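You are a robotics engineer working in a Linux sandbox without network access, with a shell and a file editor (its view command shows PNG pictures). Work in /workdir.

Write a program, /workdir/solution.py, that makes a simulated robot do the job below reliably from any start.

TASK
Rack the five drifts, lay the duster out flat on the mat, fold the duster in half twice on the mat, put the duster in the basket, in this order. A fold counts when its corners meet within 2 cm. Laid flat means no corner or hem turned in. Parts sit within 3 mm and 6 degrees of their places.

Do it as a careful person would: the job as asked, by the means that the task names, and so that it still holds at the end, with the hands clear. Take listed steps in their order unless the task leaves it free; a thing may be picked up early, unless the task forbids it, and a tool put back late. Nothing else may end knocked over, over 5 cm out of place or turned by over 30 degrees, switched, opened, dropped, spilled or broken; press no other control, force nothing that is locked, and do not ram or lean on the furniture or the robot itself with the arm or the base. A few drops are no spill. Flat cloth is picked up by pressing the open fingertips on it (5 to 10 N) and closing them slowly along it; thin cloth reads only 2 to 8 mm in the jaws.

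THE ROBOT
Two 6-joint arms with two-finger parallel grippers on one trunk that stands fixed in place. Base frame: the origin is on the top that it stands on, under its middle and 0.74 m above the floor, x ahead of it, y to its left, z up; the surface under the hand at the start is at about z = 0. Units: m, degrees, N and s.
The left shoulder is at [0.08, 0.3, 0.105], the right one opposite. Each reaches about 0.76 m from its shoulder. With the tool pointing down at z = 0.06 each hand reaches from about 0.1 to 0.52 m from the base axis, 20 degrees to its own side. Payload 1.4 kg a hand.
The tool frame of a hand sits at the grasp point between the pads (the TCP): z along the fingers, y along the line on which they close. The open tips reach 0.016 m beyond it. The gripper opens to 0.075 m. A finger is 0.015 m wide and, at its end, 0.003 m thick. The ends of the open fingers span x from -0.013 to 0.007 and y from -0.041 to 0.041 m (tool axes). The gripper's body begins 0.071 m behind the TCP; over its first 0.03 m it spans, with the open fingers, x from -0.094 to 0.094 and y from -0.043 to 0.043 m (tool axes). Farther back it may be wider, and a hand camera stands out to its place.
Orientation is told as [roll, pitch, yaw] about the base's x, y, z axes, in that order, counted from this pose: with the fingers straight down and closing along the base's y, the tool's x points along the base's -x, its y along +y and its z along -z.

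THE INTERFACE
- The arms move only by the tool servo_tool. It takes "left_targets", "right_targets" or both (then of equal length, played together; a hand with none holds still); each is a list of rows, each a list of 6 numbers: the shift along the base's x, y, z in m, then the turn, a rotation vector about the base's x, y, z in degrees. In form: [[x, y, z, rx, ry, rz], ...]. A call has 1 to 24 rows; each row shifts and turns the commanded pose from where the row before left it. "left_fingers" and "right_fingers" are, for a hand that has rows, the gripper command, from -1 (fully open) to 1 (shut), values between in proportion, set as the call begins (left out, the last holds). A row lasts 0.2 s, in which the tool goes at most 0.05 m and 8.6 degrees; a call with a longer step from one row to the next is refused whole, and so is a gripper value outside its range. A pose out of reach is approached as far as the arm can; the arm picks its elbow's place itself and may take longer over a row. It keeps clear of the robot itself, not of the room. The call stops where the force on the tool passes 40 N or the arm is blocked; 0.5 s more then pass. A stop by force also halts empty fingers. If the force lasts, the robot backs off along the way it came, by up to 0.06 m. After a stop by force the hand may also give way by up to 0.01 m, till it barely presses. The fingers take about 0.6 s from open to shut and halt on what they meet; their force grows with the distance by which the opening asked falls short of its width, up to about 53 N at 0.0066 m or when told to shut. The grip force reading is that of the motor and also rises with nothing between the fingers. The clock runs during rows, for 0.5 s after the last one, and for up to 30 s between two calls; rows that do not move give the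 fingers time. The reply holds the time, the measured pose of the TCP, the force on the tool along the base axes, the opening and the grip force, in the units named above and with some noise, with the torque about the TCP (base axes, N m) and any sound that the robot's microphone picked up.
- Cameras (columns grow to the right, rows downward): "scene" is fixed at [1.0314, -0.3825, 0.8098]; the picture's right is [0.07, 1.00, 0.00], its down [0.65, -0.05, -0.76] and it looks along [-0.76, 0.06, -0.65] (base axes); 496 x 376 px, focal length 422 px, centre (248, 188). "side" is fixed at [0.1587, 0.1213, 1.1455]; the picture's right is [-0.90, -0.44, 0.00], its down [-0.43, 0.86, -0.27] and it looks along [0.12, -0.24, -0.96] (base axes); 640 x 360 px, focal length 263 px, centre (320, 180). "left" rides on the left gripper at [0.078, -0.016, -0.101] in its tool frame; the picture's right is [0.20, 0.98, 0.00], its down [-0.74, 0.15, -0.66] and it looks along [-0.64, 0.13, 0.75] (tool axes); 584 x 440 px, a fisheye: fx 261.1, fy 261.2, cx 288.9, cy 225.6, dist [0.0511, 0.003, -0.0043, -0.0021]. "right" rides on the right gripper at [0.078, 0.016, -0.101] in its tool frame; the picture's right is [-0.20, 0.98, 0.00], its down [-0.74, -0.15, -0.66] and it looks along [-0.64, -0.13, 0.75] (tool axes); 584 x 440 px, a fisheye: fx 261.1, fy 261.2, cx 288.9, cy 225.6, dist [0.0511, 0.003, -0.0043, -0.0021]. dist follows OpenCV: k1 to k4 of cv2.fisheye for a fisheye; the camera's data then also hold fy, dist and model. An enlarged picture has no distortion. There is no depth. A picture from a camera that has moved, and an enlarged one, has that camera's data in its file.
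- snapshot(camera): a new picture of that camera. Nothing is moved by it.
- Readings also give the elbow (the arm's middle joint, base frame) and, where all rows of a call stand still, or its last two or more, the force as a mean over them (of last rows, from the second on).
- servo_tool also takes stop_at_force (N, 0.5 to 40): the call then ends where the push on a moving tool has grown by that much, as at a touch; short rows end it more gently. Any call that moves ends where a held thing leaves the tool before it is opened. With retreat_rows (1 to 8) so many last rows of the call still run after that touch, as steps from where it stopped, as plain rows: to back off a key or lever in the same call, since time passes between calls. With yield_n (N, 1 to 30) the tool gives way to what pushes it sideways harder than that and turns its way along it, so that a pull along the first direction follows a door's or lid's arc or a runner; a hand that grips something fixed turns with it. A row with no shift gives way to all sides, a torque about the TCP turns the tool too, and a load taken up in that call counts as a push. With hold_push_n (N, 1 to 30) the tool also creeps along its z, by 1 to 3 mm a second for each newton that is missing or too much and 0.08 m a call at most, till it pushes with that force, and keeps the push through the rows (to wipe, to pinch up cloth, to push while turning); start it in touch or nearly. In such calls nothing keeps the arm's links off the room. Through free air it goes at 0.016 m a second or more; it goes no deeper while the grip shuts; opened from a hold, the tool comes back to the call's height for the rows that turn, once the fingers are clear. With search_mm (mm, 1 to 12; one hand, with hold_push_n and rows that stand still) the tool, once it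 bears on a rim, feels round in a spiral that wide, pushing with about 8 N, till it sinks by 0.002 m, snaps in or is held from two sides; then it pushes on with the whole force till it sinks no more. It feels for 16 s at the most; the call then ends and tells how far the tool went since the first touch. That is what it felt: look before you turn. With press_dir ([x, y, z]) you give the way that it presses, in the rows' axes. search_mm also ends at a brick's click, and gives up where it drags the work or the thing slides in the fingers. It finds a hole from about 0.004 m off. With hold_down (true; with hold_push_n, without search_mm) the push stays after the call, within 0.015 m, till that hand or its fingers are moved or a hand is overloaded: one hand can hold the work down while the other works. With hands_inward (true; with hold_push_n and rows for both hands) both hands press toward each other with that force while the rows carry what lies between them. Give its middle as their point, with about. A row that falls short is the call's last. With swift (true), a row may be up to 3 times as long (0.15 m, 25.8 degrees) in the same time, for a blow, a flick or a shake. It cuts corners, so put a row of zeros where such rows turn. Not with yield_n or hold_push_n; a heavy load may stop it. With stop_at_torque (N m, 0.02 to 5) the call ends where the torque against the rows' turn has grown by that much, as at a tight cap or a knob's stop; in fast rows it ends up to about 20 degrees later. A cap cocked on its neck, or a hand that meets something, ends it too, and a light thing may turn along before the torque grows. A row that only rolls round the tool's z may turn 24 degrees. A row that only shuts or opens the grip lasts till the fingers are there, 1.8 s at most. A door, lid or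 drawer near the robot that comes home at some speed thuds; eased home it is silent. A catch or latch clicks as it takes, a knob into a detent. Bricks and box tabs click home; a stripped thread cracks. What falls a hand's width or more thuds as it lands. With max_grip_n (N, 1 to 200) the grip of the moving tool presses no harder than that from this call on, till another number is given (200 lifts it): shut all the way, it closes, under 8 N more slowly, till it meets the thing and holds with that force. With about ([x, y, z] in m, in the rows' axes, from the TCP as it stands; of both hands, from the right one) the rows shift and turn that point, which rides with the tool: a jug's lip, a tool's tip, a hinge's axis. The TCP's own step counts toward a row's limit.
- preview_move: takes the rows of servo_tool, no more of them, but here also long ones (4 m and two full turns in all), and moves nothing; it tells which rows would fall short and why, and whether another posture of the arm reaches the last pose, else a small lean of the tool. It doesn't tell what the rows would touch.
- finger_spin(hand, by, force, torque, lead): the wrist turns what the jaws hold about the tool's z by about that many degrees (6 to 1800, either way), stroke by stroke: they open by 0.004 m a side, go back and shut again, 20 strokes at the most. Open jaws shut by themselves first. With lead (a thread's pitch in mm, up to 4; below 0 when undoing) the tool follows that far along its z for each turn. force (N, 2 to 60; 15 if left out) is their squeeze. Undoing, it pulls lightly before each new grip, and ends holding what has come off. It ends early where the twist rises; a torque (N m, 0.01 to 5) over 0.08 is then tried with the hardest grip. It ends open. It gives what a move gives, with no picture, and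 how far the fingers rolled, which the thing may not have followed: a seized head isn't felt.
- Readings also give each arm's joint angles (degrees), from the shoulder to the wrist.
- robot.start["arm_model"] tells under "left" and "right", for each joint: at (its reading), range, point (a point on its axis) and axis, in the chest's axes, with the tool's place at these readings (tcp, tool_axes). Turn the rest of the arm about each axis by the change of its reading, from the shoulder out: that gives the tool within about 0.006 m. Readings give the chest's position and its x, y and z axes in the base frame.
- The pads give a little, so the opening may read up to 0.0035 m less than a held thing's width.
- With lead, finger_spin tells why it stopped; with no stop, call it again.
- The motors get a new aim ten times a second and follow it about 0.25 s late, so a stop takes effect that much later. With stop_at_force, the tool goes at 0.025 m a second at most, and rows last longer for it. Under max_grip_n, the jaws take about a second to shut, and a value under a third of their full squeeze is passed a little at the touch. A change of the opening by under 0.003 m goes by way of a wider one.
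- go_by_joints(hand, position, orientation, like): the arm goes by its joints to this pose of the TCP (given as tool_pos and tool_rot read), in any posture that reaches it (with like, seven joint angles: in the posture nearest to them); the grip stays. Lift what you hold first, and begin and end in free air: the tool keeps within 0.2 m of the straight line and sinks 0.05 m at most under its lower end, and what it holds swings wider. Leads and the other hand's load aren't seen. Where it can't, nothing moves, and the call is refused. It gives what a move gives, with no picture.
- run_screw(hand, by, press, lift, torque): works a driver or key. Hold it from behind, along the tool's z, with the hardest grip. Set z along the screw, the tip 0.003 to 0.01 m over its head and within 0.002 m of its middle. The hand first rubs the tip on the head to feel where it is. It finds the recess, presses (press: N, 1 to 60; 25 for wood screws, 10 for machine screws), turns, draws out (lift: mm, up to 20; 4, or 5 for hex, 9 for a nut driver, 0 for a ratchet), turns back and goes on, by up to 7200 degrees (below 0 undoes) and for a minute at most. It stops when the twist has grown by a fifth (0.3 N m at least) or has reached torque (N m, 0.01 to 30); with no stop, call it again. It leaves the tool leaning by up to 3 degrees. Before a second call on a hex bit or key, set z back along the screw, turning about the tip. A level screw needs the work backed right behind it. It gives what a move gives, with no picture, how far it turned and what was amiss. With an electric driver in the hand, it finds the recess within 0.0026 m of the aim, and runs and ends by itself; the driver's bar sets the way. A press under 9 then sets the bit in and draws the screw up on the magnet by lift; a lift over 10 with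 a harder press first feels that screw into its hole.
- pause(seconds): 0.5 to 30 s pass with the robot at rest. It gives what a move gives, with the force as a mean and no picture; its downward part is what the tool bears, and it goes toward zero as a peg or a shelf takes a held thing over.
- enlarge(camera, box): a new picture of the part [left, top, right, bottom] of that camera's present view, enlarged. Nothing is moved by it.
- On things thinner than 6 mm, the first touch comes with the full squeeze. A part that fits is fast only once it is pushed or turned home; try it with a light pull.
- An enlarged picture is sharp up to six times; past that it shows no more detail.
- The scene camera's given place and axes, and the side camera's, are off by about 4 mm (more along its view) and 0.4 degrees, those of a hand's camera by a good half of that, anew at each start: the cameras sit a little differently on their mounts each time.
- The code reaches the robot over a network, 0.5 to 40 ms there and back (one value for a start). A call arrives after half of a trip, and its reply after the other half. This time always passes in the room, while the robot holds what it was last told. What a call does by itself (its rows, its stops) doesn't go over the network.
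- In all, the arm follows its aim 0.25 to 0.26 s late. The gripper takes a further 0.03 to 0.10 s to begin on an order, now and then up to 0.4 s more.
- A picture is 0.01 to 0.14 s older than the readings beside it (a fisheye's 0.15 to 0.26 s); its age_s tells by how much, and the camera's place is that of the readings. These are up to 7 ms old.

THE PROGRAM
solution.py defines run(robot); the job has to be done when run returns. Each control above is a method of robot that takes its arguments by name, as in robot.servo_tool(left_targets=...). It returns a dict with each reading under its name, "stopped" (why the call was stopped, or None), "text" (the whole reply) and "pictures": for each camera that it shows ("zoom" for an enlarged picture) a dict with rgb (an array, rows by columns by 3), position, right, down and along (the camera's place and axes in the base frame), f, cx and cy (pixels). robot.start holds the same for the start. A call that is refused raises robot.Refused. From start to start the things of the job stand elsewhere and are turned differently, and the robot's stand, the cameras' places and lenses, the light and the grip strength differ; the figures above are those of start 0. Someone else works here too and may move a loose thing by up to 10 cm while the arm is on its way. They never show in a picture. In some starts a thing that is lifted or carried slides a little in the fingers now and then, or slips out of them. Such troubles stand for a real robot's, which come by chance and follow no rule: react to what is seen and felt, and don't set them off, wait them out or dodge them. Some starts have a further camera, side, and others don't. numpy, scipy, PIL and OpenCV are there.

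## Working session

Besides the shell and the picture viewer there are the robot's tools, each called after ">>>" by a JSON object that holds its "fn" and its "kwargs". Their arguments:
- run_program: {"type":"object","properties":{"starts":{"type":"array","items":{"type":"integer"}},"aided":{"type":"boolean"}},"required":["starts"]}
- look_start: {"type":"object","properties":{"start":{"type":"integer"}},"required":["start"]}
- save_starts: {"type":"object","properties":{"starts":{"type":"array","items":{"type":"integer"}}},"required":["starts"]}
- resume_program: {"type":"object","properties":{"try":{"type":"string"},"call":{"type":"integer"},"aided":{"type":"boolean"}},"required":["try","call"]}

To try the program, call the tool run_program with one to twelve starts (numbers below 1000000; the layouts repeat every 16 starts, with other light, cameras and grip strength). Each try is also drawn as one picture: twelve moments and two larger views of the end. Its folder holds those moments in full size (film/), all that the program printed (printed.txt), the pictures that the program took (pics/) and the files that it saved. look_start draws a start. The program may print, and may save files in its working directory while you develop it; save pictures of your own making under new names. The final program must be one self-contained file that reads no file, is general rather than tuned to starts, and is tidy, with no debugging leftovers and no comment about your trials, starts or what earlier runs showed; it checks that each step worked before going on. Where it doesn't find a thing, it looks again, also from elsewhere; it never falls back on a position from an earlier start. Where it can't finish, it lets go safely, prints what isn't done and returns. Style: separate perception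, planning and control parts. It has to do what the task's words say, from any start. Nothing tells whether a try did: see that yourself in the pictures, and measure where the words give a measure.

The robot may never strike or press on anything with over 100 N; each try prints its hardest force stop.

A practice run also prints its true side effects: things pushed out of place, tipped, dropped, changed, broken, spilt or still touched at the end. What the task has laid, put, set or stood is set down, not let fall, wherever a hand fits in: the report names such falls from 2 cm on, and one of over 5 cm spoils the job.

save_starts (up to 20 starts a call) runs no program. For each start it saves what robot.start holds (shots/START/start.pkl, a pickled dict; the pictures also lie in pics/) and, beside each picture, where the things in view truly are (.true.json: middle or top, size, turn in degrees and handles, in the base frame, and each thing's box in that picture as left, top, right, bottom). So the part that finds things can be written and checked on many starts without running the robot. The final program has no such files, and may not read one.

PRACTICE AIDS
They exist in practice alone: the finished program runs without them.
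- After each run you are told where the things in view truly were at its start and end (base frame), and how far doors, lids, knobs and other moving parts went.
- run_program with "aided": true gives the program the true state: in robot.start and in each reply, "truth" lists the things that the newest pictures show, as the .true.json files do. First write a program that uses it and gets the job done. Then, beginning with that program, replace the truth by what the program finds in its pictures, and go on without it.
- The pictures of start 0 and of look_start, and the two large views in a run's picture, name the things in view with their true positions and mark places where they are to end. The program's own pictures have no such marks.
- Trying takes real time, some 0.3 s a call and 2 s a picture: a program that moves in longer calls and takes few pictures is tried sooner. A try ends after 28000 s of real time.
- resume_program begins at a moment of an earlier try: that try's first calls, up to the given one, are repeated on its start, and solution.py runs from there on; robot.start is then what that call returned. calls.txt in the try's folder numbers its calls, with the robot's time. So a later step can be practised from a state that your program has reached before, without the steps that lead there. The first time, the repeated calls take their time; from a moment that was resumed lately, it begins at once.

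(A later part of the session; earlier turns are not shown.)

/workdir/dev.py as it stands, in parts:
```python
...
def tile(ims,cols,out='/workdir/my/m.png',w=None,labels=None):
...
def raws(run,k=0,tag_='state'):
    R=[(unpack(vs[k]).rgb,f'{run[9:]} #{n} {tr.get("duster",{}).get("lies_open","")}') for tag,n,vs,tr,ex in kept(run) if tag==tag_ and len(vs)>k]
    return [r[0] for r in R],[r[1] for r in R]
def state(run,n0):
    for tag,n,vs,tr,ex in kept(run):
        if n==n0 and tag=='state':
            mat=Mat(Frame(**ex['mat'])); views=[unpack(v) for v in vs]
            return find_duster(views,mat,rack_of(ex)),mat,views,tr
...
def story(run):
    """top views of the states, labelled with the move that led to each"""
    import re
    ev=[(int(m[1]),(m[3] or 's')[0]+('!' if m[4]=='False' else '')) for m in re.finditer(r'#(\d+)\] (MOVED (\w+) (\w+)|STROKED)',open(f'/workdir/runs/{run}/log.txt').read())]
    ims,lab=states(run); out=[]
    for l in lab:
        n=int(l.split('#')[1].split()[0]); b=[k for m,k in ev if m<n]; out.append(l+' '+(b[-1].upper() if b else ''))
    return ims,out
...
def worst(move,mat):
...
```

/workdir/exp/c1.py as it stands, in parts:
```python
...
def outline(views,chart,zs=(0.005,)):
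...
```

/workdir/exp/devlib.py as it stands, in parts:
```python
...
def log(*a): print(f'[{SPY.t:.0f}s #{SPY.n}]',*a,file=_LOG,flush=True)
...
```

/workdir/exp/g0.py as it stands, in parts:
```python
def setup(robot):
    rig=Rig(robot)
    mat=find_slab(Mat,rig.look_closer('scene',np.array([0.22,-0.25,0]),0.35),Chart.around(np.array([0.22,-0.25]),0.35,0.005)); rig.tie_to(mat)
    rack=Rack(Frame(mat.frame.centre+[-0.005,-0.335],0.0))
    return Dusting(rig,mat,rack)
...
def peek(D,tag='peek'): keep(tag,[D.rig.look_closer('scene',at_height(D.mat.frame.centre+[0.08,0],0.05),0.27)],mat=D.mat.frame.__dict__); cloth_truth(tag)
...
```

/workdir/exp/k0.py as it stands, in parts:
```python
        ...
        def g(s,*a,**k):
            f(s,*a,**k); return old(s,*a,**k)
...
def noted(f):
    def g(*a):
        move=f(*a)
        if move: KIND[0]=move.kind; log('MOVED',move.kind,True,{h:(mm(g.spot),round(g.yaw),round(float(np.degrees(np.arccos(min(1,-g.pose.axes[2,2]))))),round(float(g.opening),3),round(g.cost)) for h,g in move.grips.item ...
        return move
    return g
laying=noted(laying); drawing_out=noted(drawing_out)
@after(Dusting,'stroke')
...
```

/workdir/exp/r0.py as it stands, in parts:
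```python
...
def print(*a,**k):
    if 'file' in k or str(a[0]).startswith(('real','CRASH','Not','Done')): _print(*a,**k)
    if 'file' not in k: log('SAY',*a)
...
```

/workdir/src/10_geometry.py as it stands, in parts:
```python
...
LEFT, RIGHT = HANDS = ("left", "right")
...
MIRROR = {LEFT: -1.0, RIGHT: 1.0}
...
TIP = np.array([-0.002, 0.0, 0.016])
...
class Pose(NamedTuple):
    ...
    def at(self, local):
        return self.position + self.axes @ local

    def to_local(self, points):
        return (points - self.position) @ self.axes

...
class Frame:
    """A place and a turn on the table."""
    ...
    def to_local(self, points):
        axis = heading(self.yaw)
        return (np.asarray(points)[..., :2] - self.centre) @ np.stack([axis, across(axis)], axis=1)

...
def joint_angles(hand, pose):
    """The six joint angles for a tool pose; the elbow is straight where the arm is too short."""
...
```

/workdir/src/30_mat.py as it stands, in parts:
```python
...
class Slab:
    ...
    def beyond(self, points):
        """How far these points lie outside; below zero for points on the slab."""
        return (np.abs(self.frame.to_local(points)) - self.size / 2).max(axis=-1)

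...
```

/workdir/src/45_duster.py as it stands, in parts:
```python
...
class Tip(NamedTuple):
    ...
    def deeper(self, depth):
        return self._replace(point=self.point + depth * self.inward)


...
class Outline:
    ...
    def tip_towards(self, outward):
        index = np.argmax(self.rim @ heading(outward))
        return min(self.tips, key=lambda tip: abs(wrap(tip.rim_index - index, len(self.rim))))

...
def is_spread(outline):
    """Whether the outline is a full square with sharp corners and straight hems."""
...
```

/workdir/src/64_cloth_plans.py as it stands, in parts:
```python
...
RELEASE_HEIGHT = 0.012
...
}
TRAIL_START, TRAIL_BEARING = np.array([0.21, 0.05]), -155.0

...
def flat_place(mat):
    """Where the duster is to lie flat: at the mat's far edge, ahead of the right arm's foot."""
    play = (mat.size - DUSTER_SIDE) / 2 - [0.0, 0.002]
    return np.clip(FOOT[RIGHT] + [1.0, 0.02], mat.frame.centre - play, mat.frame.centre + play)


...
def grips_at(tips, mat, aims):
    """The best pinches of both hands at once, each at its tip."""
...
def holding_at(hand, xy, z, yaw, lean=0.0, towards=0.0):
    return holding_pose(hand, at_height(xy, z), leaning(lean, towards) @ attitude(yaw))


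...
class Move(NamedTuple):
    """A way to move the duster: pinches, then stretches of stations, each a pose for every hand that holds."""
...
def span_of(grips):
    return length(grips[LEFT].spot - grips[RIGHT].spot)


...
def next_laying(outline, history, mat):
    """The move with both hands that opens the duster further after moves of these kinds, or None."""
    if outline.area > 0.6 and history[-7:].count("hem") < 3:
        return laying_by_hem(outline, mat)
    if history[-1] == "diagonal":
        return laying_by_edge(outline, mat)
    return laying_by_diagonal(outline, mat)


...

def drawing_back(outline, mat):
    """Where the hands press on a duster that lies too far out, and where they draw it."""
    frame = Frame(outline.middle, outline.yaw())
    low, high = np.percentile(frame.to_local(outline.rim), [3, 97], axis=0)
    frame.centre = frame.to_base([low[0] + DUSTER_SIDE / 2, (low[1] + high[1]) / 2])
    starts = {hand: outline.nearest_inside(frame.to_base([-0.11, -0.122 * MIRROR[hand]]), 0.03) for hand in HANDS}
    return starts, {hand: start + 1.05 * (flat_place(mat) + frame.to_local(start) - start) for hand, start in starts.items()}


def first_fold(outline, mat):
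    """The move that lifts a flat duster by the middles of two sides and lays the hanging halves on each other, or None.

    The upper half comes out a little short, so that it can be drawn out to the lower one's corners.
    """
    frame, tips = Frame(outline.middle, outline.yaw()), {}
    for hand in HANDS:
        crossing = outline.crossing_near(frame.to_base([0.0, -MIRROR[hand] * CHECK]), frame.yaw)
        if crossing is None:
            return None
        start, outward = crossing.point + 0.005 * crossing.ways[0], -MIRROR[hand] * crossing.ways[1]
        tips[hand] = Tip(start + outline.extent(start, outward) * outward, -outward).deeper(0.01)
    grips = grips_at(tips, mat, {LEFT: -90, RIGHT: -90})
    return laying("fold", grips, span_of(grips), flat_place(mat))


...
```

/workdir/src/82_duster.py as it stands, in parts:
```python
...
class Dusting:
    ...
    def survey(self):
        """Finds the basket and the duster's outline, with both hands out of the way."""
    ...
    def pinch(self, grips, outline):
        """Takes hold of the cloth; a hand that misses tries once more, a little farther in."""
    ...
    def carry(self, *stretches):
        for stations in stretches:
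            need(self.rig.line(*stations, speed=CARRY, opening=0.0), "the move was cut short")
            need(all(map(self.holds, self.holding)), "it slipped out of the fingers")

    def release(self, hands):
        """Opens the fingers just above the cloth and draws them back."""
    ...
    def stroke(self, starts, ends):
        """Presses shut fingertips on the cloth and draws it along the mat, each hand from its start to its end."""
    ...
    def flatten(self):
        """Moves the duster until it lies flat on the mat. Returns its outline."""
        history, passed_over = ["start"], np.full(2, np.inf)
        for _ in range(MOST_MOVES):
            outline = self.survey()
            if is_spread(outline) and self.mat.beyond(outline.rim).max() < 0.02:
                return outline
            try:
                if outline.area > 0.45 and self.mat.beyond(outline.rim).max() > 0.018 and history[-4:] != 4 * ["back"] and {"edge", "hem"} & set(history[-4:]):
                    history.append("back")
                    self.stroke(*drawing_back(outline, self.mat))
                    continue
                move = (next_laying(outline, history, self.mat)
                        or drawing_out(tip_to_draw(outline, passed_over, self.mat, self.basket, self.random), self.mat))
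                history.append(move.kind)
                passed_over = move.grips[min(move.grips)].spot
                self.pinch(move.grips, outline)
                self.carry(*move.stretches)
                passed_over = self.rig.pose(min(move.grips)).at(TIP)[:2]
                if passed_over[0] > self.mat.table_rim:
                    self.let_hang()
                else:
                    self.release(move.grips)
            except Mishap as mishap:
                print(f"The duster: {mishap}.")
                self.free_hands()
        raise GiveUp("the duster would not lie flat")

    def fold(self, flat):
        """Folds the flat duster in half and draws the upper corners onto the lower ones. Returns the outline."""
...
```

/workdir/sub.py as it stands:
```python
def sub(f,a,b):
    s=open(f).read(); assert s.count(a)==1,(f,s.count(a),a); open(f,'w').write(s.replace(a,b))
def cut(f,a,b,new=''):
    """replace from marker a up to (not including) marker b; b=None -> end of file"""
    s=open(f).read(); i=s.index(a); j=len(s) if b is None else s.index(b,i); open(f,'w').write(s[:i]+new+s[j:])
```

View /workdir/my/m.png

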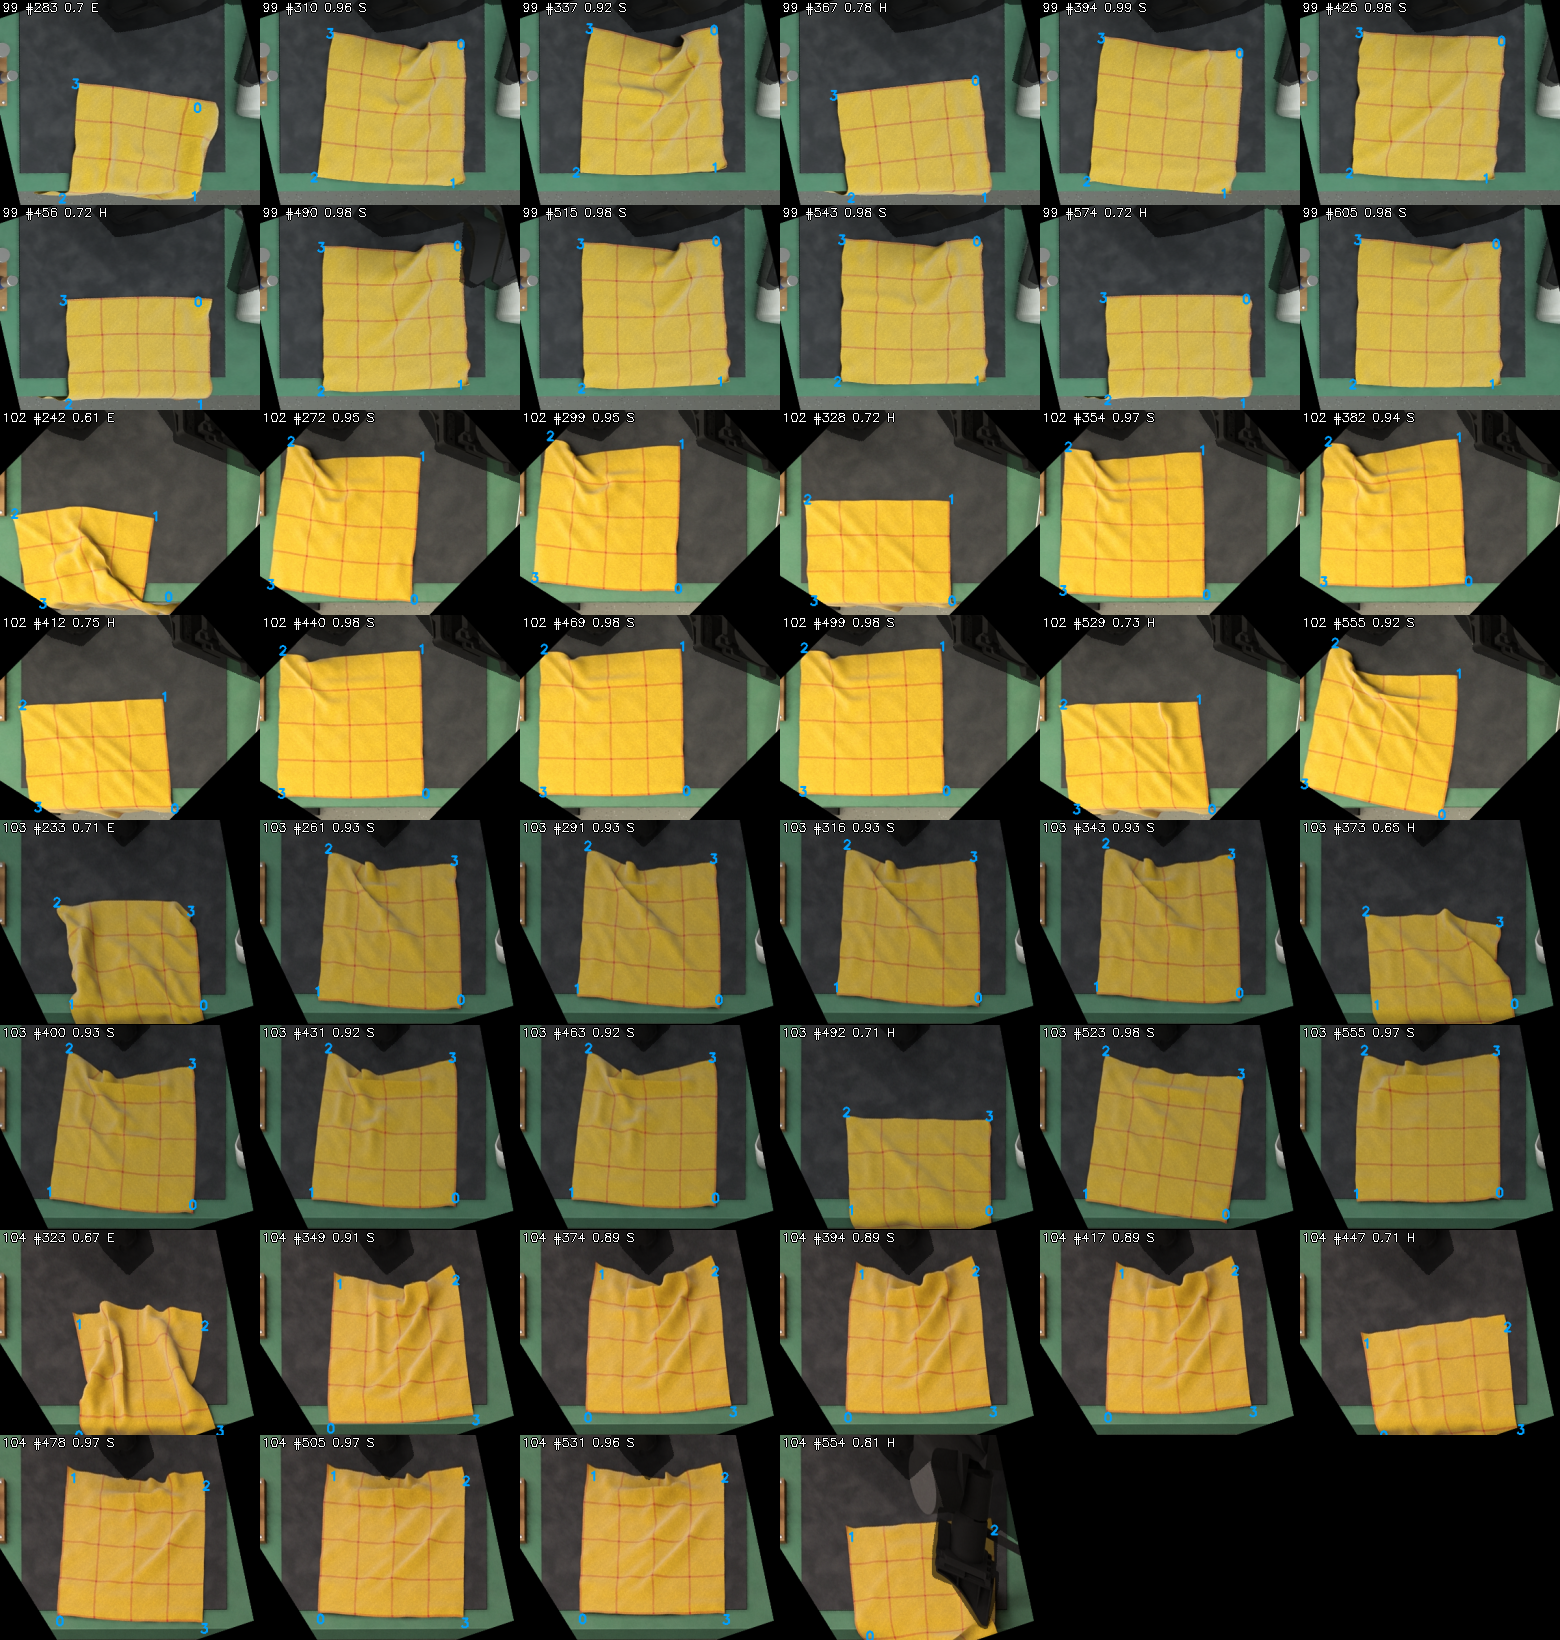

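```bash
cd /workdir && cat >> dev.py <<'E'
def stories(run,starts,low=0.0,per=12,cols=6,w=260,skip=0):
    I=[];L=[]
    for s in starts:
        ims,lab=story(f'{run}_start{s}')
        sel=[(i,l[:-1]+'b' if l[-1]=='S' else l) for k,(i,l) in enumerate(zip(ims,lab)) if (float(l.split()[2])>low or l[-1] in 'DE') and not (k+1<len(lab) and lab[k+1].split()[-1]==l.split()[-1] and l.split()[-1] in 'EH' and float(lab[k+1].split()[2])>0.5)][skip:skip+per]
        pad=-len(sel)%cols
        I+=[i for i,l in sel]+[sel[0][0]*0]*pad; L+=[l for i,l in sel]+['']*pad
    tile(I,cols,w=w,labels=L)
E
python3 - <<'E'
from dev import *
stories('045',(94,96,97,98,100,101),0.55,per=7,cols=7,w=225)
E
```

```text
(no output)
```

View /workdir/my/m.png

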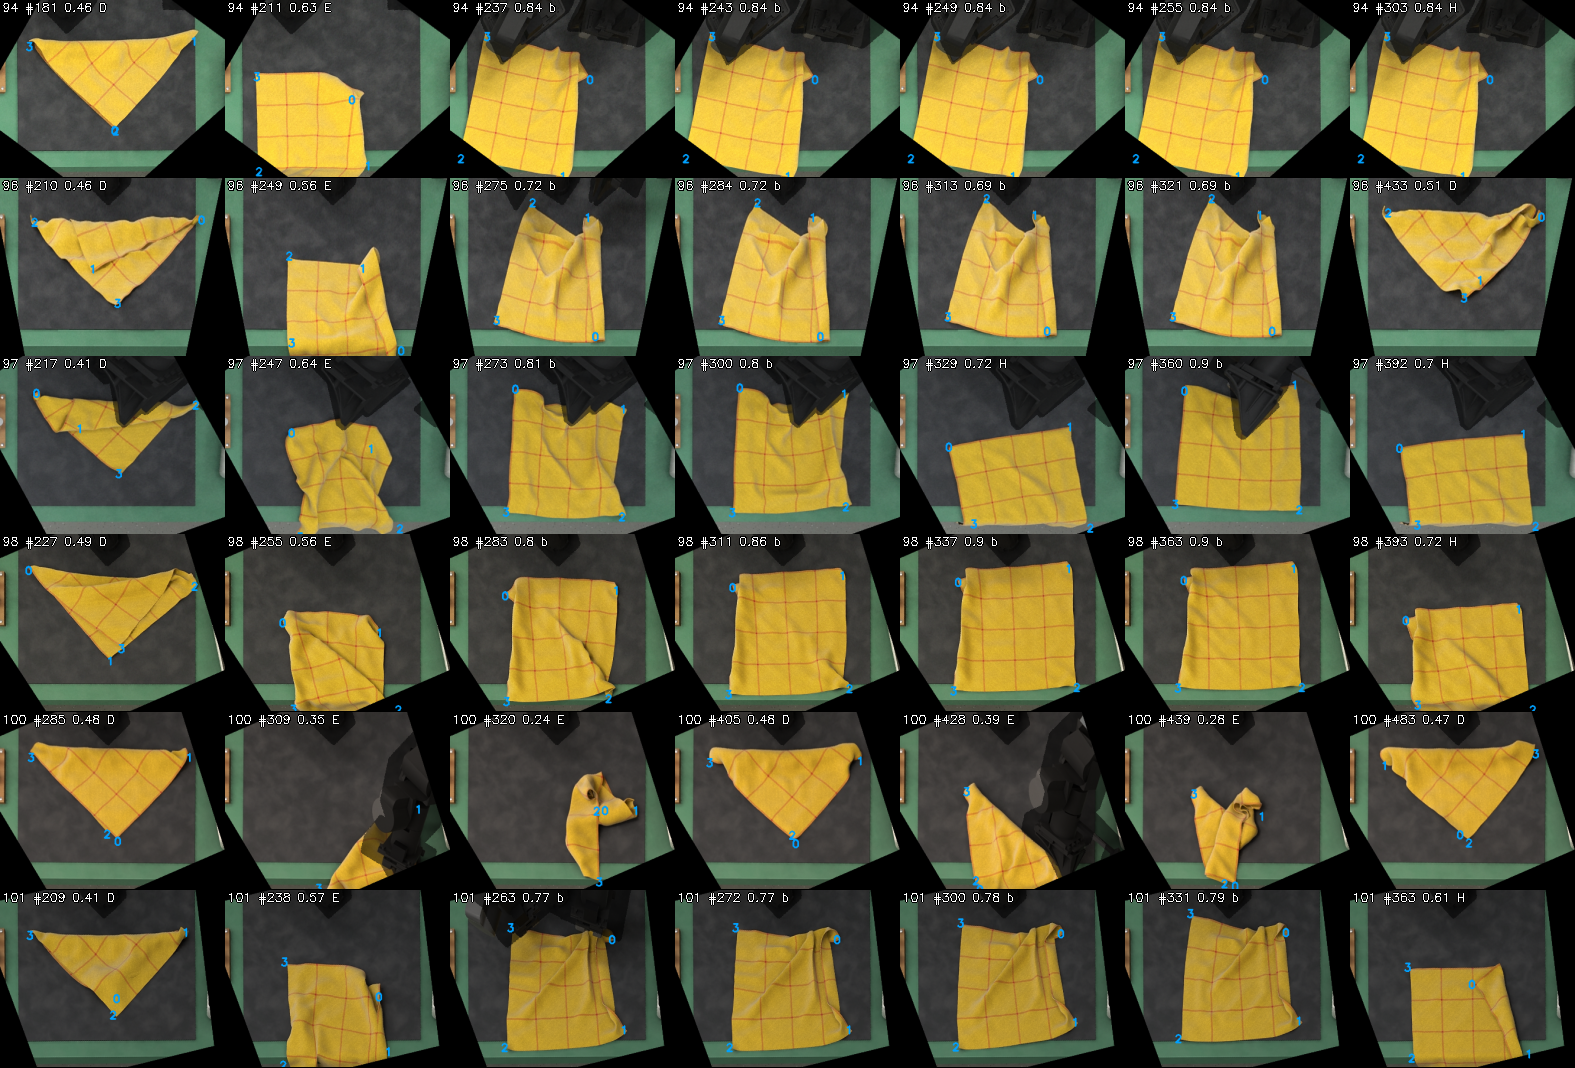

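```bash
cd /workdir && python3 - <<'E'
from dev import *
I=[];L=[]
for s in (94,96,97,98,99,100,101,102,103,104,105):
    ims,lab=raws(f'045_start{s}',0,'hang'); I+=ims[:2]; L+=lab[:2]
tile(I,6,w=260,labels=L)
E
for s in 94 96 97 98 99 100 101 102 103 104 105; do grep -A4 "MOVED edge" runs/045_start$s/log.txt | grep -e MOVED -e shut | cut -d']' -f2- | tr -d "\n" | sed 's/MOVED edge True/\n'$s'/g' | tr -d "'{}" | cut -c1-190; done; echo; grep -B12 -A6 -m1 STROKED runs/045_start94/log.txt | cut -c1-330
```

```text
 
94 left: ([146.5, -12.8], -64, 0, 0.055, 16), right: ([325.1, -186.9], 3, 5, 0.055, 10)   shut left: (0.0022, 58.9), right: (0.0024, 58.9)
 
96 left: ([182.6, -93.9], -69, 0, 0.055, 16), right: ([354.5, -286.5], -1, 0, 0.055, 5)   shut left: (0.0021, 53.0), right: (0.0, 41.2) 
96 left: ([176.4, -117.4], -78, 0, 0.055, 15), right: ([299.3, -350.7], -8, 0, 0.055, 3)   shut left: (0.0049, 15.9), right: (0.0021, 53.2)
 
97 right: ([311.8, -268.7], 3, 0, 0.055, 2), left: ([180.2, -95.2], -72, 15, 0.055, 26)   shut right: (0.002, 28.4), left: (0.0022, 52.8) 
97 left: ([186.9, -103.9], -70, 0, 0.055, 16), right: ([332.3, -285.4], 11, 0, 0.057, 9)   shut left: (0.0025, 53.2), right: (0.0027, 15.8)
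 
98 right: ([293.3, -267.5], 9, 5, 0.055, 4), left: ([175.3, -94.4], -93, 15, 0.055, 33)   shut right: (0.0026, 12.9), left: (0.0037, 14.3)
 
99 left: ([154.1, -102.1], -68, 0, 0.055, 17), right: ([339.4, -282.0], -2, 5, 0.055, 10)   shut left: (0.0038, 18.2), right: (0.0024, 52.8)
 
100 left: ([312.6, -272.9], -59, 40, 0.066, 88), right: ([146.5, -470.9], -102, 10, 0.055, 20)   shut left: (0.0037, 13.5), right: (0.0018, 59.1) 
100 right: ([327.9, -268.0], 4, 0, 0.055, 5), left: ([155.9, -117.5], -73, 20, 0.055, 33)   shut right: (0.0032, 47.7), left: (0.0034, 51.1) 
100 left: ([154.3, -114.7], -56, 0, 0.055, 16), right: ([330.2, -273.6], 5, 10, 0.055, 12)   shut left: (0.0022, 58.7), right: (0.003, 42.3) 
100 left: ([167.6, -119.3], -57, 0, 0.055, 15), right: ([320.6, -278.6], 0, 20, 0.055, 19)   shut left: (0.0032, 14.4), right: (0.0027, 59.9)
 
101 right: ([342.6, -264.0], -5, 0, 0.055, 8), left: ([179.3, -107.6], -66, 25, 0.055, 34)   shut right: (0.0026, 58.4), left: (0.0027, 59.2)
 
102 left: ([172.7, 0.2], -66, 0, 0.055, 15), right: ([347.6, -195.3], 2, 0, 0.055, 5)   shut left: (0.0024, 55.0), right: (0.0, 7.3)
 
103 left: ([186.3, -94.0], -64, 0, 0.055, 15), right: ([364.1, -285.2], 1, 0, 0.055, 4)   shut left: (0.0024, 51.7), right: (0.002, 27.1)
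 
104 right: ([309.2, -296.5], -1, 0, 0.055, 5), left: ([136.1, -122.1], -85, 15, 0.057, 40)   shut right: (0.0026, 16.3), left: (0.0022, 54.2)
 
105 left: ([189.7, -93.7], -96, 0, 0.055, 25), right: ([341.6, -272.8], 0, 15, 0.055, 14)   shut left: (0.0035, 16.6), right: (0.0018, 55.0)

[246s #204]   area 0.59 [236.0, 262.6]  open 0.66 [([229.7, -399.6], 0.27), ([459.2, -386.1], 0.29), ([445.7, -146.1], 0.35), ([394.7, -134.1], 0.34), ([288.2, -137.1], 0.37), ([231.2, -219.6], 0.46)]
[254s #211] STATE TRUE [[0.295, -0.153, 0.005], [0.463, -0.113, -0.078], [0.478, -0.388, -0.078], [0.236, -0.394, 0.004]] 0.63 0.036
[254s #211]   area 0.61 [232.5, 282.0]  open 0.63 [([231.2, -399.6], 0.27), ([459.2, -389.1], 0.28), ([457.7, -119.1], 0.24), ([285.2, -135.6], 0.34)]
[270s #221]   press {'left': ([291.9, -168.0, 7.4], 7.6, -12.0), 'right': ([271.8, -368.0, 3.4], 8.6, 1.5)}
[272s #222]   drag True {'left': ([268.7, -176.1, 9.3], [6.3, -4.2, 5.2], [62.0, 49.0, 57.0, 57.0, 91.0, 53.0], [2.0, -1.0, 2.0, -0.0, -1.0, 1.0]), 'right': ([251.8, -374.8, 4.8], [6.1, 2.9, 6.7], [-13.0, -10.0, 137.0, 44.0, 89.0, -44.0], [-1.0, -1.0, 2.0, 6.0, 2.0, -1.0])}
[274s #223]   drag True {'left': ([230.1, -186.6, 9.2], [2.9, 1.6, 3.1], [66.0, 49.0, 57.0, 58.0, 92.0, 55.0], [2.0, 0.0, -1.0, 5.0, -3.0, 1.0]), 'right': ([224.6, -379.6, 5.2], [6.0, 0.5, 7.6], [-21.0, -16.0, 141.0, 47.0, 83.0, -53.0], [-1.0, -1.0, 2.0, 11.0, 1.0, -0.0])}
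[276s #224]   drag True {'left': ([204.8, -184.1, 6.7], [1.3, 6.2, 3.9], [68.0, 53.0, 50.0, 67.0, 89.0, 58.0], [2.0, 3.0, -4.0, 8.0, -3.0, 1.0]), 'right': ([194.2, -379.4, 6.2], [2.1, 0.5, 5.2], [-24.0, -10.0, 138.0, 56.0, 84.0, -55.0], [-1.0, 0.0, 1.0, 11.0, 2.0, -0.0])}
[278s #225]   drag True {'left': ([195.9, -184.1, 5.7], [2.7, 5.1, 6.0], [69.0, 55.0, 46.0, 71.0, 91.0, 59.0], [2.0, 3.0, -5.0, 10.0, -2.0, 1.0]), 'right': ([173.1, -373.6, 8.3], [5.3, 1.6, 8.3], [-31.0, -3.0, 134.0, 64.0, 79.0, -63.0], [-1.0, -0.0, -0.0, 9.0, 2.0, -1.0])}
[279s #226]   drag True {'left': ([192.0, -184.2, 5.6], [5.7, 2.5, 8.5], [70.0, 56.0, 46.0, 71.0, 91.0, 59.0], [2.0, 3.0, -5.0, 11.0, -4.0, 1.0]), 'right': ([145.5, -357.6, 14.2], [-0.4, 1.3, 1.2], [-35.0, 0.0, 135.0, 71.0, 76.0, -68.0], [-1.0, -0.0, -0.0, 5.0, 1.0, -1.0])}
[281s #227]   drag True {'left': ([186.2, -182.3, 6.7], [7.1, -3.3, 7.9], [70.0, 55.0, 47.0, 71.0, 91.0, 59.0], [2.0, 1.0, -3.0, 11.0, -5.0, 1.0]), 'right': ([137.7, -354.7, 12.0], [1.0, 1.6, 7.6], [-26.0, 12.0, 131.0, 74.0, 82.0, -59.0], [0.0, -3.0, -2.0, 1.0, 4.0, -0.0])}
[284s #228]   drag True {'left': ([179.6, -179.9, 6.8], [7.3, -5.2, 9.9], [71.0, 54.0, 48.0, 71.0, 90.0, 60.0], [2.0, 1.0, -1.0, 12.0, -5.0, 0.0]), 'right': ([136.0, -355.6, 11.1], [4.5, 0.6, 8.5], [-40.0, 9.0, 132.0, 75.0, 74.0, -75.0], [-1.0, -4.0, -0.0, -1.0, 2.0, -3.0])}
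[286s #229]   drag True {'left': ([162.0, -170.8, 7.6], [7.2, -7.1, 7.3], [71.0, 52.0, 52.0, 71.0, 88.0, 60.0], [2.0, -0.0, -1.0, 8.0, -3.0, 0.0]), 'right': ([136.1, -355.9, 10.0], [5.0, 0.1, 8.4], [-27.0, 6.0, 134.0, 71.0, 82.0, -61.0], [-0.0, -4.0, -0.0, -2.0, 5.0, -1.0])}
[293s #232] STROKED {'left': ([292.7, -170.1], [-119.5, -10.8], [-9.5, 10.1]), 'right': ([273.2, -368.1], [-123.0, -10.5], [-14.2, 22.5])}
[294s #233]   STOPPED: stopped in row 3 (right hand): the arm was blocked (arm near the robot's body); the commanded pose is now the measured one
[294s #237] STATE TRUE [[0.243, -0.12, 0.004], [0.489, -0.189, -0.02], [0.445, -0.447, 0.001], [0.134, -0.381, 0.004]] 0.84 0.031
[294s #237]   area 0.84 [283.5, 320.9]  open 0.84 [([126.2, -384.6], 0.28), ([436.7, -449.1], 0.27), ([459.2, -167.1], 0.29), ([232.7, -125.1], 0.23)]
[294s #239] SAY The duster: the way was blocked.
[294s #243] STATE TRUE [[0.243, -0.12, 0.004], [0.489, -0.189, -0.02], [0.445, -0.447, 0.001], [0.134, -0.381, 0.004]] 0.84 0.031
[294s #243]   area 0.84 [283.6, 320.1]  open 0.84 [([126.2, -384.6], 0.28), ([436.7, -447.6], 0.28), ([459.2, -167.1], 0.29), ([232.7, -125.1], 0.23)]
```

View /workdir/my/m.png

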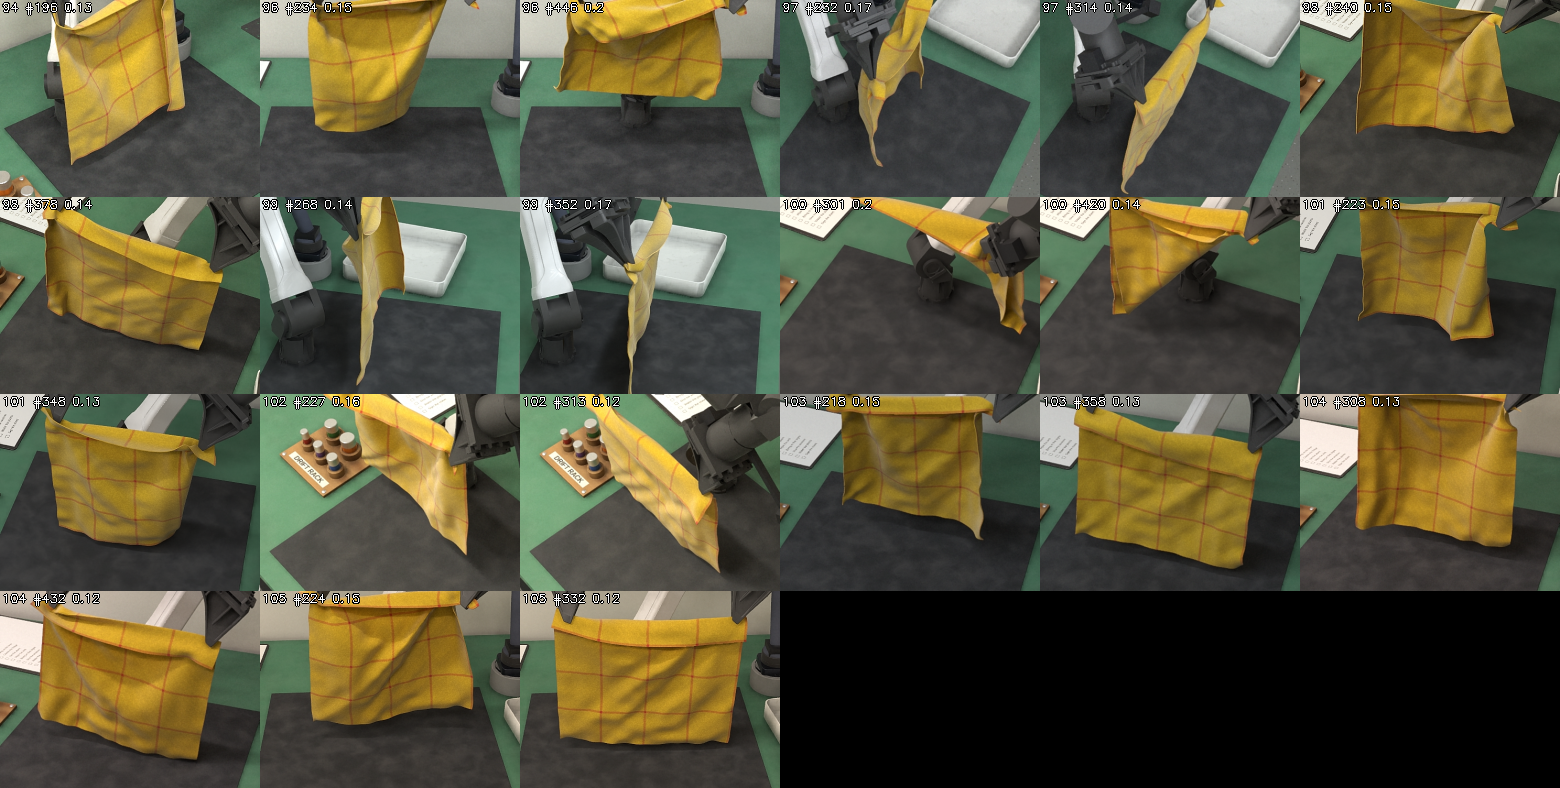

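```bash
cd /workdir && cat > drags.py <<'E'
import re,sys,glob,numpy as np
np.set_printoptions(linewidth=200)
def show(run,which,verbose=True):
    cur=[];k=0
    for l in open(f'/workdir/runs/{run}/log.txt'):
        if '  press' in l: cur=[eval(l.split('press')[1])]
        elif '  drag' in l: cur.append(eval('{'+l.split('{',1)[1]))
        elif 'STROKED' in l:
            S=eval(l.split('STROKED')[1])
            if k in which:
                print(run,l.split(']')[0],S)
                if verbose:
                  for c in cur: print('   ',' | '.join(f"{np.round(v[0]).astype(int)} F{np.round(v[1]).astype(int)}"+(f" q{np.int_(v[2])} l{np.int_(v[3])}" if len(v)>3 else '') for h,v in c.items()))
            k+=1
if __name__=='__main__': show(sys.argv[1],list(map(int,sys.argv[2:])))
E
python3 drags.py 045_start102 2 7; python3 drags.py 045_start97 2; python3 drags.py 045_start99 2 4
```

```text
045_start102 [470s #348 {'left': ([295.8, -137.2], [-133.2, -13.7], [-0.4, -0.2]), 'right': ([298.8, -381.7], [-136.8, -13.7], [-11.4, 10.7])}
    [ 296 -137    9] F7 | [ 297 -382    7] F8
    [ 275 -144   10] F[ 7 -3  7] q[61 50 56 65 92 51] l[ 2 -1  4 -1 -3  1] | [ 281 -387    9] F[6 2 7] q[-17  -9 135  42  86 -48] l[-1  0  3  3  2 -1]
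    [ 228 -148   11] F[ 5 -4  6] q[66 48 59 66 90 53] l[ 2  0  3  2 -4  1] | [ 259 -395    9] F[7 1 7] q[-19 -12 138  43  87 -51] l[-1  0  3  9  3  0]
    [ 192 -151   10] F[2 7 4] q[69 53 49 76 87 57] l[ 2  2 -1  4 -3  1] | [ 205 -400    9] F[6 1 7] q[-23 -16 142  51  90 -55] l[-1 -1  2  9  2  0]
    [ 192 -152   10] F[ 8 -2 10] q[70 52 52 75 91 59] l[ 3  0  1  3 -3  1] | [ 189 -399   10] F[ 7 -1  8] q[-34 -20 143  54  83 -66] l[-1 -1  2 10  0  0]
    [ 169 -156   11] F[1 6 4] q[73 52 51 76 90 59] l[ 1  1 -2  3 -3  1] | [ 157 -388   11] F[ 0 -1  2] q[-31 -15 142  60  87 -61] l[ 0 -1  0  6  1  1]
    [ 168 -156   11] F[ 6 -2  8] q[73 51 53 74 90 60] l[ 1  0  1  5 -4  1] | [ 146 -382   13] F[1 1 8] q[-43  -6 138  67  80 -74] l[-1 -1 -2  3 -1 -2]
    [ 168 -155   11] F[ 7 -4  9] q[73 51 53 74 90 60] l[ 2  0  1  6 -4  1] | [ 148 -383   12] F[2 0 3] q[-35  -5 138  65  85 -66] l[ 0 -2 -1 -2  2  0]
    [ 166 -154   11] F[ 7 -5  8] q[73 51 54 74 89 60] l[ 2  0  1  6 -4  0] | [ 149 -384   12] F[ 2  2 11] q[-43 -11 140  65  80 -73] l[-1 -2  0 -3  0 -3]
    [ 162 -152   11] F[ 6 -7  9] q[73 49 56 73 89 60] l[ 2 -1  1  6 -3  0] | [ 150 -384   11] F[0 3 7] q[-41 -11 141  64  81 -72] l[ 0 -2 -1 -7  3 -1]
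045_start102 [755s #549 {'left': ([285.3, -155.2], [-123.4, -3.7], [-4.0, 0.4]), 'right': ([297.3, -390.7], [-134.3, -4.0], [-15.6, 13.5])}
    [ 285 -156   12] F6 | [ 294 -390    7] F9
    [ 250 -160   11] F[0 6 2] q[64 52 51 68 89 52] l[ 1  3 -4  5  0  1] | [ 282 -394    8] F[6 3 8] q[-18  -9 136  41  86 -50] l[-1 -1  3  3  1  0]
    [ 231 -162   12] F[ 7 -4  7] q[66 50 55 67 90 55] l[ 2  1 -3  8 -3  1] | [ 263 -399    8] F[8 2 8] q[-20 -11 138  43  87 -52] l[-1 -1  3 10  3  0]
    [ 194 -158   12] F[ 6 -6  6] q[70 47 59 67 89 57] l[ 2  0 -4  9 -4  0] | [ 206 -400    8] F[7 1 7] q[-23 -15 141  51  91 -55] l[-1 -1  2 10  1  0]
    [ 167 -151   10] F[2 4 4] q[72 54 49 78 87 59] l[ 2  4 -9  9 -2  1] | [ 190 -399    9] F[ 6 -1  8] q[-33 -20 143  54  83 -66] l[-2 -1  2 11  0  0]
    [ 167 -152   10] F[ 4 -4  8] q[73 52 51 76 90 60] l[ 2  1 -7  6 -1  1] | [ 152 -384   11] F[ 0 -1  1] q[-30 -14 142  62  88 -61] l[ 0 -1 -1  6  1  1]
    [ 166 -153   10] F[4 4 5] q[73 52 51 76 90 60] l[ 2  3 -9  7 -2  2] | [ 144 -380   12] F[1 2 7] q[-33  -3 137  66  86 -64] l[-1 -1 -2  3 -1 -2]
    [ 158 -159   10] F[1 8 2] q[74 53 51 76 89 61] l[  1   4 -11   8  -2   1] | [ 145 -381   11] F[4 0 9] q[-34  -6 139  65  85 -65] l[-1 -3  0 -2  0 -2]
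045_start97 [476s #348 {'left': ([274.0, -164.2], [-115.6, 7.2], [-12.4, -4.3]), 'right': ([314.5, -405.7], [-158.6, 3.7], [-34.6, 32.9])}
    [ 271 -162    8] F6 | [ 311 -404    4] F8
    [ 255 -170    8] F[3 2 8] q[64 55 46 69 91 56] l[ 1  3 -3  5 -1  1] | [ 297 -408    5] F[6 1 7] q[-20  -1 129  42  87 -47] l[-1  0  2  4  1 -1]
    [ 236 -170    7] F[4 2 6] q[66 55 45 71 92 58] l[ 2  3 -3  8 -3  1] | [ 269 -414    5] F[7 0 6] q[-23  -3 131  45  88 -49] l[-1 -1  1 10  2  0]
    [ 207 -165    8] F[ 6 -4  8] q[68 52 51 70 90 60] l[ 2  0 -2  9 -4  1] | [ 224 -412    5] F[ 6 -1  7] q[-26  -8 136  49  89 -53] l[-1 -1  1 11  1  0]
    [ 175 -160    7] F[3 7 6] q[70 57 42 81 88 61] l[ 2  3 -5  6 -3  1] | [ 187 -408    4] F[7 0 7] q[-29 -15 141  52  89 -56] l[-1 -2  1 11  0  0]
    [ 175 -161    8] F[ 7 -2  9] q[72 54 46 78 92 63] l[ 2  1 -5  6 -2  1] | [ 186 -407    6] F[ 7  0 11] q[-39  -7 135  59  79 -67] l[-1  1  1 12  2  0]
    [ 147 -162    9] F[0 1 1] q[74 55 46 79 89 64] l[ 0  3 -6  7 -2  1] | [ 130 -375   10] F[ 2 -2  1] q[-40  -8 139  68  82 -66] l[ 0 -2 -1  5  1  1]
045_start99 [514s #388 {'left': ([268.9, -161.2], [-110.8, 3.6], [0.4, -2.1]), 'right': ([294.4, -404.2], [-137.5, 2.2], [-20.2, 16.9])}
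    [ 268 -160    7] F7 | [ 290 -404    5] F8
    [ 243 -167    6] F[2 4 6] q[65 55 45 69 91 54] l[ 1  3 -3  5  0  1] | [ 272 -409    6] F[6 2 7] q[-19  -3 132  44  91 -51] l[-1  0  2  4  0 -1]
    [ 218 -167    7] F[ 7 -6  8] q[68 53 49 69 92 57] l[ 2  0 -1  8 -3  1] | [ 247 -413    6] F[7 2 7] q[-22  -7 135  46  91 -54] l[-1 -1  2  9  2 -1]
    [ 184 -157    7] F[ 6 -5  6] q[70 50 56 68 90 59] l[ 2  0 -2  9 -3  0] | [ 200 -407    5] F[7 2 8] q[-25 -12 140  52  92 -57] l[-1  0  2 10  2  0]
    [ 166 -149    5] F[2 6 6] q[72 57 44 80 91 60] l[ 1  3 -5  7 -1  1] | [ 189 -405    6] F[6 1 9] q[-31 -12 139  55  87 -64] l[-1  1  2 11  2  0]
    [ 166 -150    6] F[ 6 -4  9] q[72 55 47 77 91 61] l[ 2  1 -3  4 -1  1] | [ 136 -382    9] F[0 2 0] q[-36  -6 138  67  86 -67] l[-1 -1 -2  4 -1 -1]
    [ 166 -150    6] F[5 6 7] q[73 55 47 78 92 61] l[ 2  2 -4  5 -2  1] | [ 137 -384   11] F[0 1 6] q[-36   6 132  72  86 -67] l[ 0 -1 -2  2  2  0]
    [ 158 -153    5] F[2 7 5] q[74 55 47 78 92 61] l[ 1  3 -5  5 -3  1] | [ 138 -385    9] F[ 4 -1  9] q[-35   3 134  70  87 -67] l[ 0 -3  0 -2  2 -1]
045_start99 [641s #477 {'left': ([295.9, -143.2], [-139.2, -16.0], [-0.1, -7.4]), 'right': ([295.9, -386.2], [-140.2, -16.0], [-31.9, 21.3])}
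    [ 297 -145    7] F6 | [ 292 -386    5] F8
    [ 274 -155    6] F[2 6 5] q[62 56 44 69 93 51] l[ 2  2 -2  5 -1  1] | [ 274 -391    6] F[6 3 9] q[-16  -4 133  44  90 -48] l[-1  0  2  3  1 -1]
    [ 236 -158    7] F[ 7 -3  7] q[66 54 47 70 93 54] l[ 2  0 -1  7 -4  1] | [ 252 -400    6] F[7 2 7] q[-20  -8 136  45  90 -51] l[-1  0  2  9  3 -1]
    [ 192 -159    7] F[ 3 -3  4] q[69 51 54 68 89 57] l[ 2  0 -1  6 -3  1] | [ 204 -403    6] F[7 1 7] q[-23 -12 140  51  93 -55] l[-1 -1  1 11  3 -1]
    [ 181 -160    6] F[3 4 7] q[71 58 41 79 91 59] l[ 2  4 -5  8 -2  1] | [ 185 -404    6] F[6 2 8] q[-31 -10 138  57  87 -63] l[-1  1  0 11  1  0]
    [ 177 -162    6] F[5 7 6] q[72 59 39 80 92 60] l[ 3  4 -5  7 -3  1] | [ 178 -403    8] F[5 0 9] q[-36  -7 136  61  83 -69] l[-1  1  0 11  1  0]
    [ 174 -164    5] F[5 7 9] q[72 59 38 81 92 60] l[ 3  4 -5  6 -4  1] | [ 159 -394    8] F[ 6 -2  8] q[-37  -9 138  63  84 -69] l[-1 -1  1  9  2  0]
    [ 172 -164    6] F[ 4  8 10] q[73 60 37 81 92 61] l[ 3  4 -4  6 -5  1] | [ 144 -392   11] F[0 0 1] q[-34   1 133  69  89 -65] l[ 0 -1 -1  6  2  1]
    [ 156 -166    6] F[4 0 7] q[74 60 37 82 90 61] l[ 2  2 -1  5 -5  1] | [ 130 -386   10] F[ 3 -3 10] q[-45  -2 136  71  81 -79] l[-1 -2 -1  4 -2 -2]
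```

```bash
cd /workdir
python3 - <<'E'
from sub import *
cut('src/64_cloth_plans.py','def drawing_back','def first_fold','''def drawing_back(outline, mat):
    """The move that draws a duster which lies too far out onto the mat by its near corners, or None."""
    yaw = outline.yaw()
    tips = {hand: outline.tip_towards(yaw - 135 * MIRROR[hand]) for hand in HANDS}
    grips = grips_at(tips, mat, {LEFT: -45, RIGHT: 45})
    if span_of(grips) < 0.17:
        return None
    right = flat_place(mat) + NEAR_RIGHT_HOLD
    ends = {RIGHT: right, LEFT: right + min(1.03, 0.285 / span_of(grips)) * Frame(grips[RIGHT].spot, yaw).to_local(grips[LEFT].spot)}
    return Move("back", grips, [[{hand: holding_at(hand, grip.spot + share * (ends[hand] - grip.spot), z, grip.yaw - share * yaw)
                                  for hand, grip in grips.items()} for share, z in ((0.2, 0.035), (0.8, 0.03), (1.0, RELEASE_HEIGHT))]])


''')
sub('src/64_cloth_plans.py','TRAIL_START, TRAIL','NEAR_RIGHT_HOLD = np.array([-0.128, -0.141])\nTRAIL_START, TRAIL')
sub('src/64_cloth_plans.py','''    if outline.area > 0.6 and''','''    if outline.area > 0.45 and history[-1] in ("edge", "hem"):
        return drawing_back(outline, mat)
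    if outline.area > 0.6 and''')
cut('src/82_duster.py','                if outline.area > 0.45 and self.mat','                move = (next_laying')
sub('exp/k0.py','laying=noted(laying);','laying=noted(laying); drawing_back=noted(drawing_back);')
E
cat > exp/n2.py <<'E'
def main(robot):
    D=setup(robot); o=D.survey(); m=drawing_back(o,D.mat); D.pinch(m.grips,o); D.carry(*m.stretches); peek(D)
    for h in HANDS: show(D.rig,h)
    D.release(HANDS); o=D.survey(); log('SPREAD',is_spread(o),D.mat.beyond(o.rim).max())
    c={h:o.tip_towards(-135*MIRROR[h]).deeper(0.025).point for h in HANDS}
    D.stroke(c,c); o=D.survey(); log('SPREAD',is_spread(o),D.mat.beyond(o.rim).max())
    D.fold(o)
E
python3 - <<'E'
from dev import *
for run,n in (('045_start102',328),('045_start94',211),('045_start99',456)):
    o,mat,v,tr=state(run,n); m=drawing_back(o,mat); print({h:(g.spot,round(g.yaw),g.opening,round(g.cost)) for h,g in m.grips.items()}); print(worst(m,mat))
    for h,p in m.stretches[0][-1].items(): print(h,p.at(TIP),p.axes[:,2],joint_angles(h,p).round())
E
./mk r0 g0 k0 n2
```

```text
{'left': (array([ 0.2726, -0.1194]), -49, np.float64(0.055), 10), 'right': (array([ 0.272 , -0.4035]), 51, np.float64(0.055), 10)}
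[[0.0333 7.7282 0.0574]]
left [ 0.1554 -0.1288  0.012 ] [ 0.  0. -1.] [75. 51. 54. 75. 90. 25.]
right [ 0.1508 -0.4137  0.012 ] [-0.1928  0.2415 -0.9511] [-39.  -6. 135.  68.  86. -91.]
{'right': (array([ 0.2452, -0.3826]), 51, np.float64(0.055), 9), 'left': (array([ 0.29  , -0.1571]), -77, np.float64(0.055), 32)}
[[ 0.0388 14.8694  0.038 ]]
right [ 0.1372 -0.4136  0.012 ] [-0.2287  0.3364 -0.9135] [-44.  -2. 133.  72.  85. -95.]
left [ 0.1874 -0.1821  0.012 ] [ 0.0531 -0.201  -0.9781] [75. 54. 47. 67. 90. -3.]
{'left': (array([ 0.2747, -0.1355]), -42, np.float64(0.055), 10), 'right': (array([ 0.2733, -0.406 ]), 47, np.float64(0.055), 8)}
[[ 0.0328 10.0125  0.055 ]]
left [ 0.1475 -0.1424  0.012 ] [ 0.  0. -1.] [76. 54. 48. 78. 90. 33.]
right [ 0.1449 -0.421   0.012 ] [-0.0272  0.3078 -0.9511] [ -51.   -9.  136.   68.   80. -100.]
```

>>> {"fn": "resume_program", "kwargs": {"try": "045_start102", "call": 328, "aided": true}}

```text
start 102: the program ran to its end; ended at 628 s after 148 calls; force stops 0; side effects: none; picture: runs/046_start102/film.png
truly, at the start (base frame, m): red bearing drift middle [0.347, -0.655, 0.025], turned -113.0 degrees; purple bearing drift middle [0.392, -0.455, 0.025], turned -76.0 degrees; blue bearing drift middle [0.327, -0.498, 0.025], turned 173.0 degrees; green bearing drift middle [0.408, -0.546, 0.025], turned 87.0 degrees; orange bearing drift middle [0.295, -0.696, 0.025], turned -63.0 degrees; duster middle [0.183, -0.155, 0.027], its own corners [[0.144, -0.205, 0.004], [0.087, -0.149, 0.005], [0.217, -0.168, 0.067], [0.267, -0.205, 0.004]], 19% lying open; mat top [0.22, -0.2, 0.003], turned 90.0 degrees; cloth basket top [0.261, 0.221, 0.004], turned 83.0 degrees; basket middle [0.261, 0.221, 0.02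], turned 83.0 degrees; clipboard middle [-0.105, -0.62, 0.009], turned 176.0 degrees
truly, at the end (base frame, m): red bearing drift middle [0.227, -0.583, 0.033], turned -121.0 degrees; purple bearing drift middle [0.227, -0.535, 0.033], turned -101.0 degrees; blue bearing drift middle [0.227, -0.487, 0.033], turned 163.0 degrees; green bearing drift middle [0.175, -0.563, 0.033], turned 62.0 degrees; orange bearing drift middle [0.175, -0.507, 0.033], turned -43.0 degrees; duster middle [0.345, -0.269, 0.007], its own corners [[0.411, -0.106, 0.017], [0.386, -0.129, 0.004], [0.417, -0.43, 0.004], [0.416, -0.42, 0.012]], 49% lying open; mat top [0.22, -0.2, 0.003], turned 90.0 degrees; cloth basket top [0.261, 0.221, 0.004], turned 83.0 degrees; basket middle [0.261, 0.221, 0.02], turned 83.0 degrees
real 204 cpu 16
```

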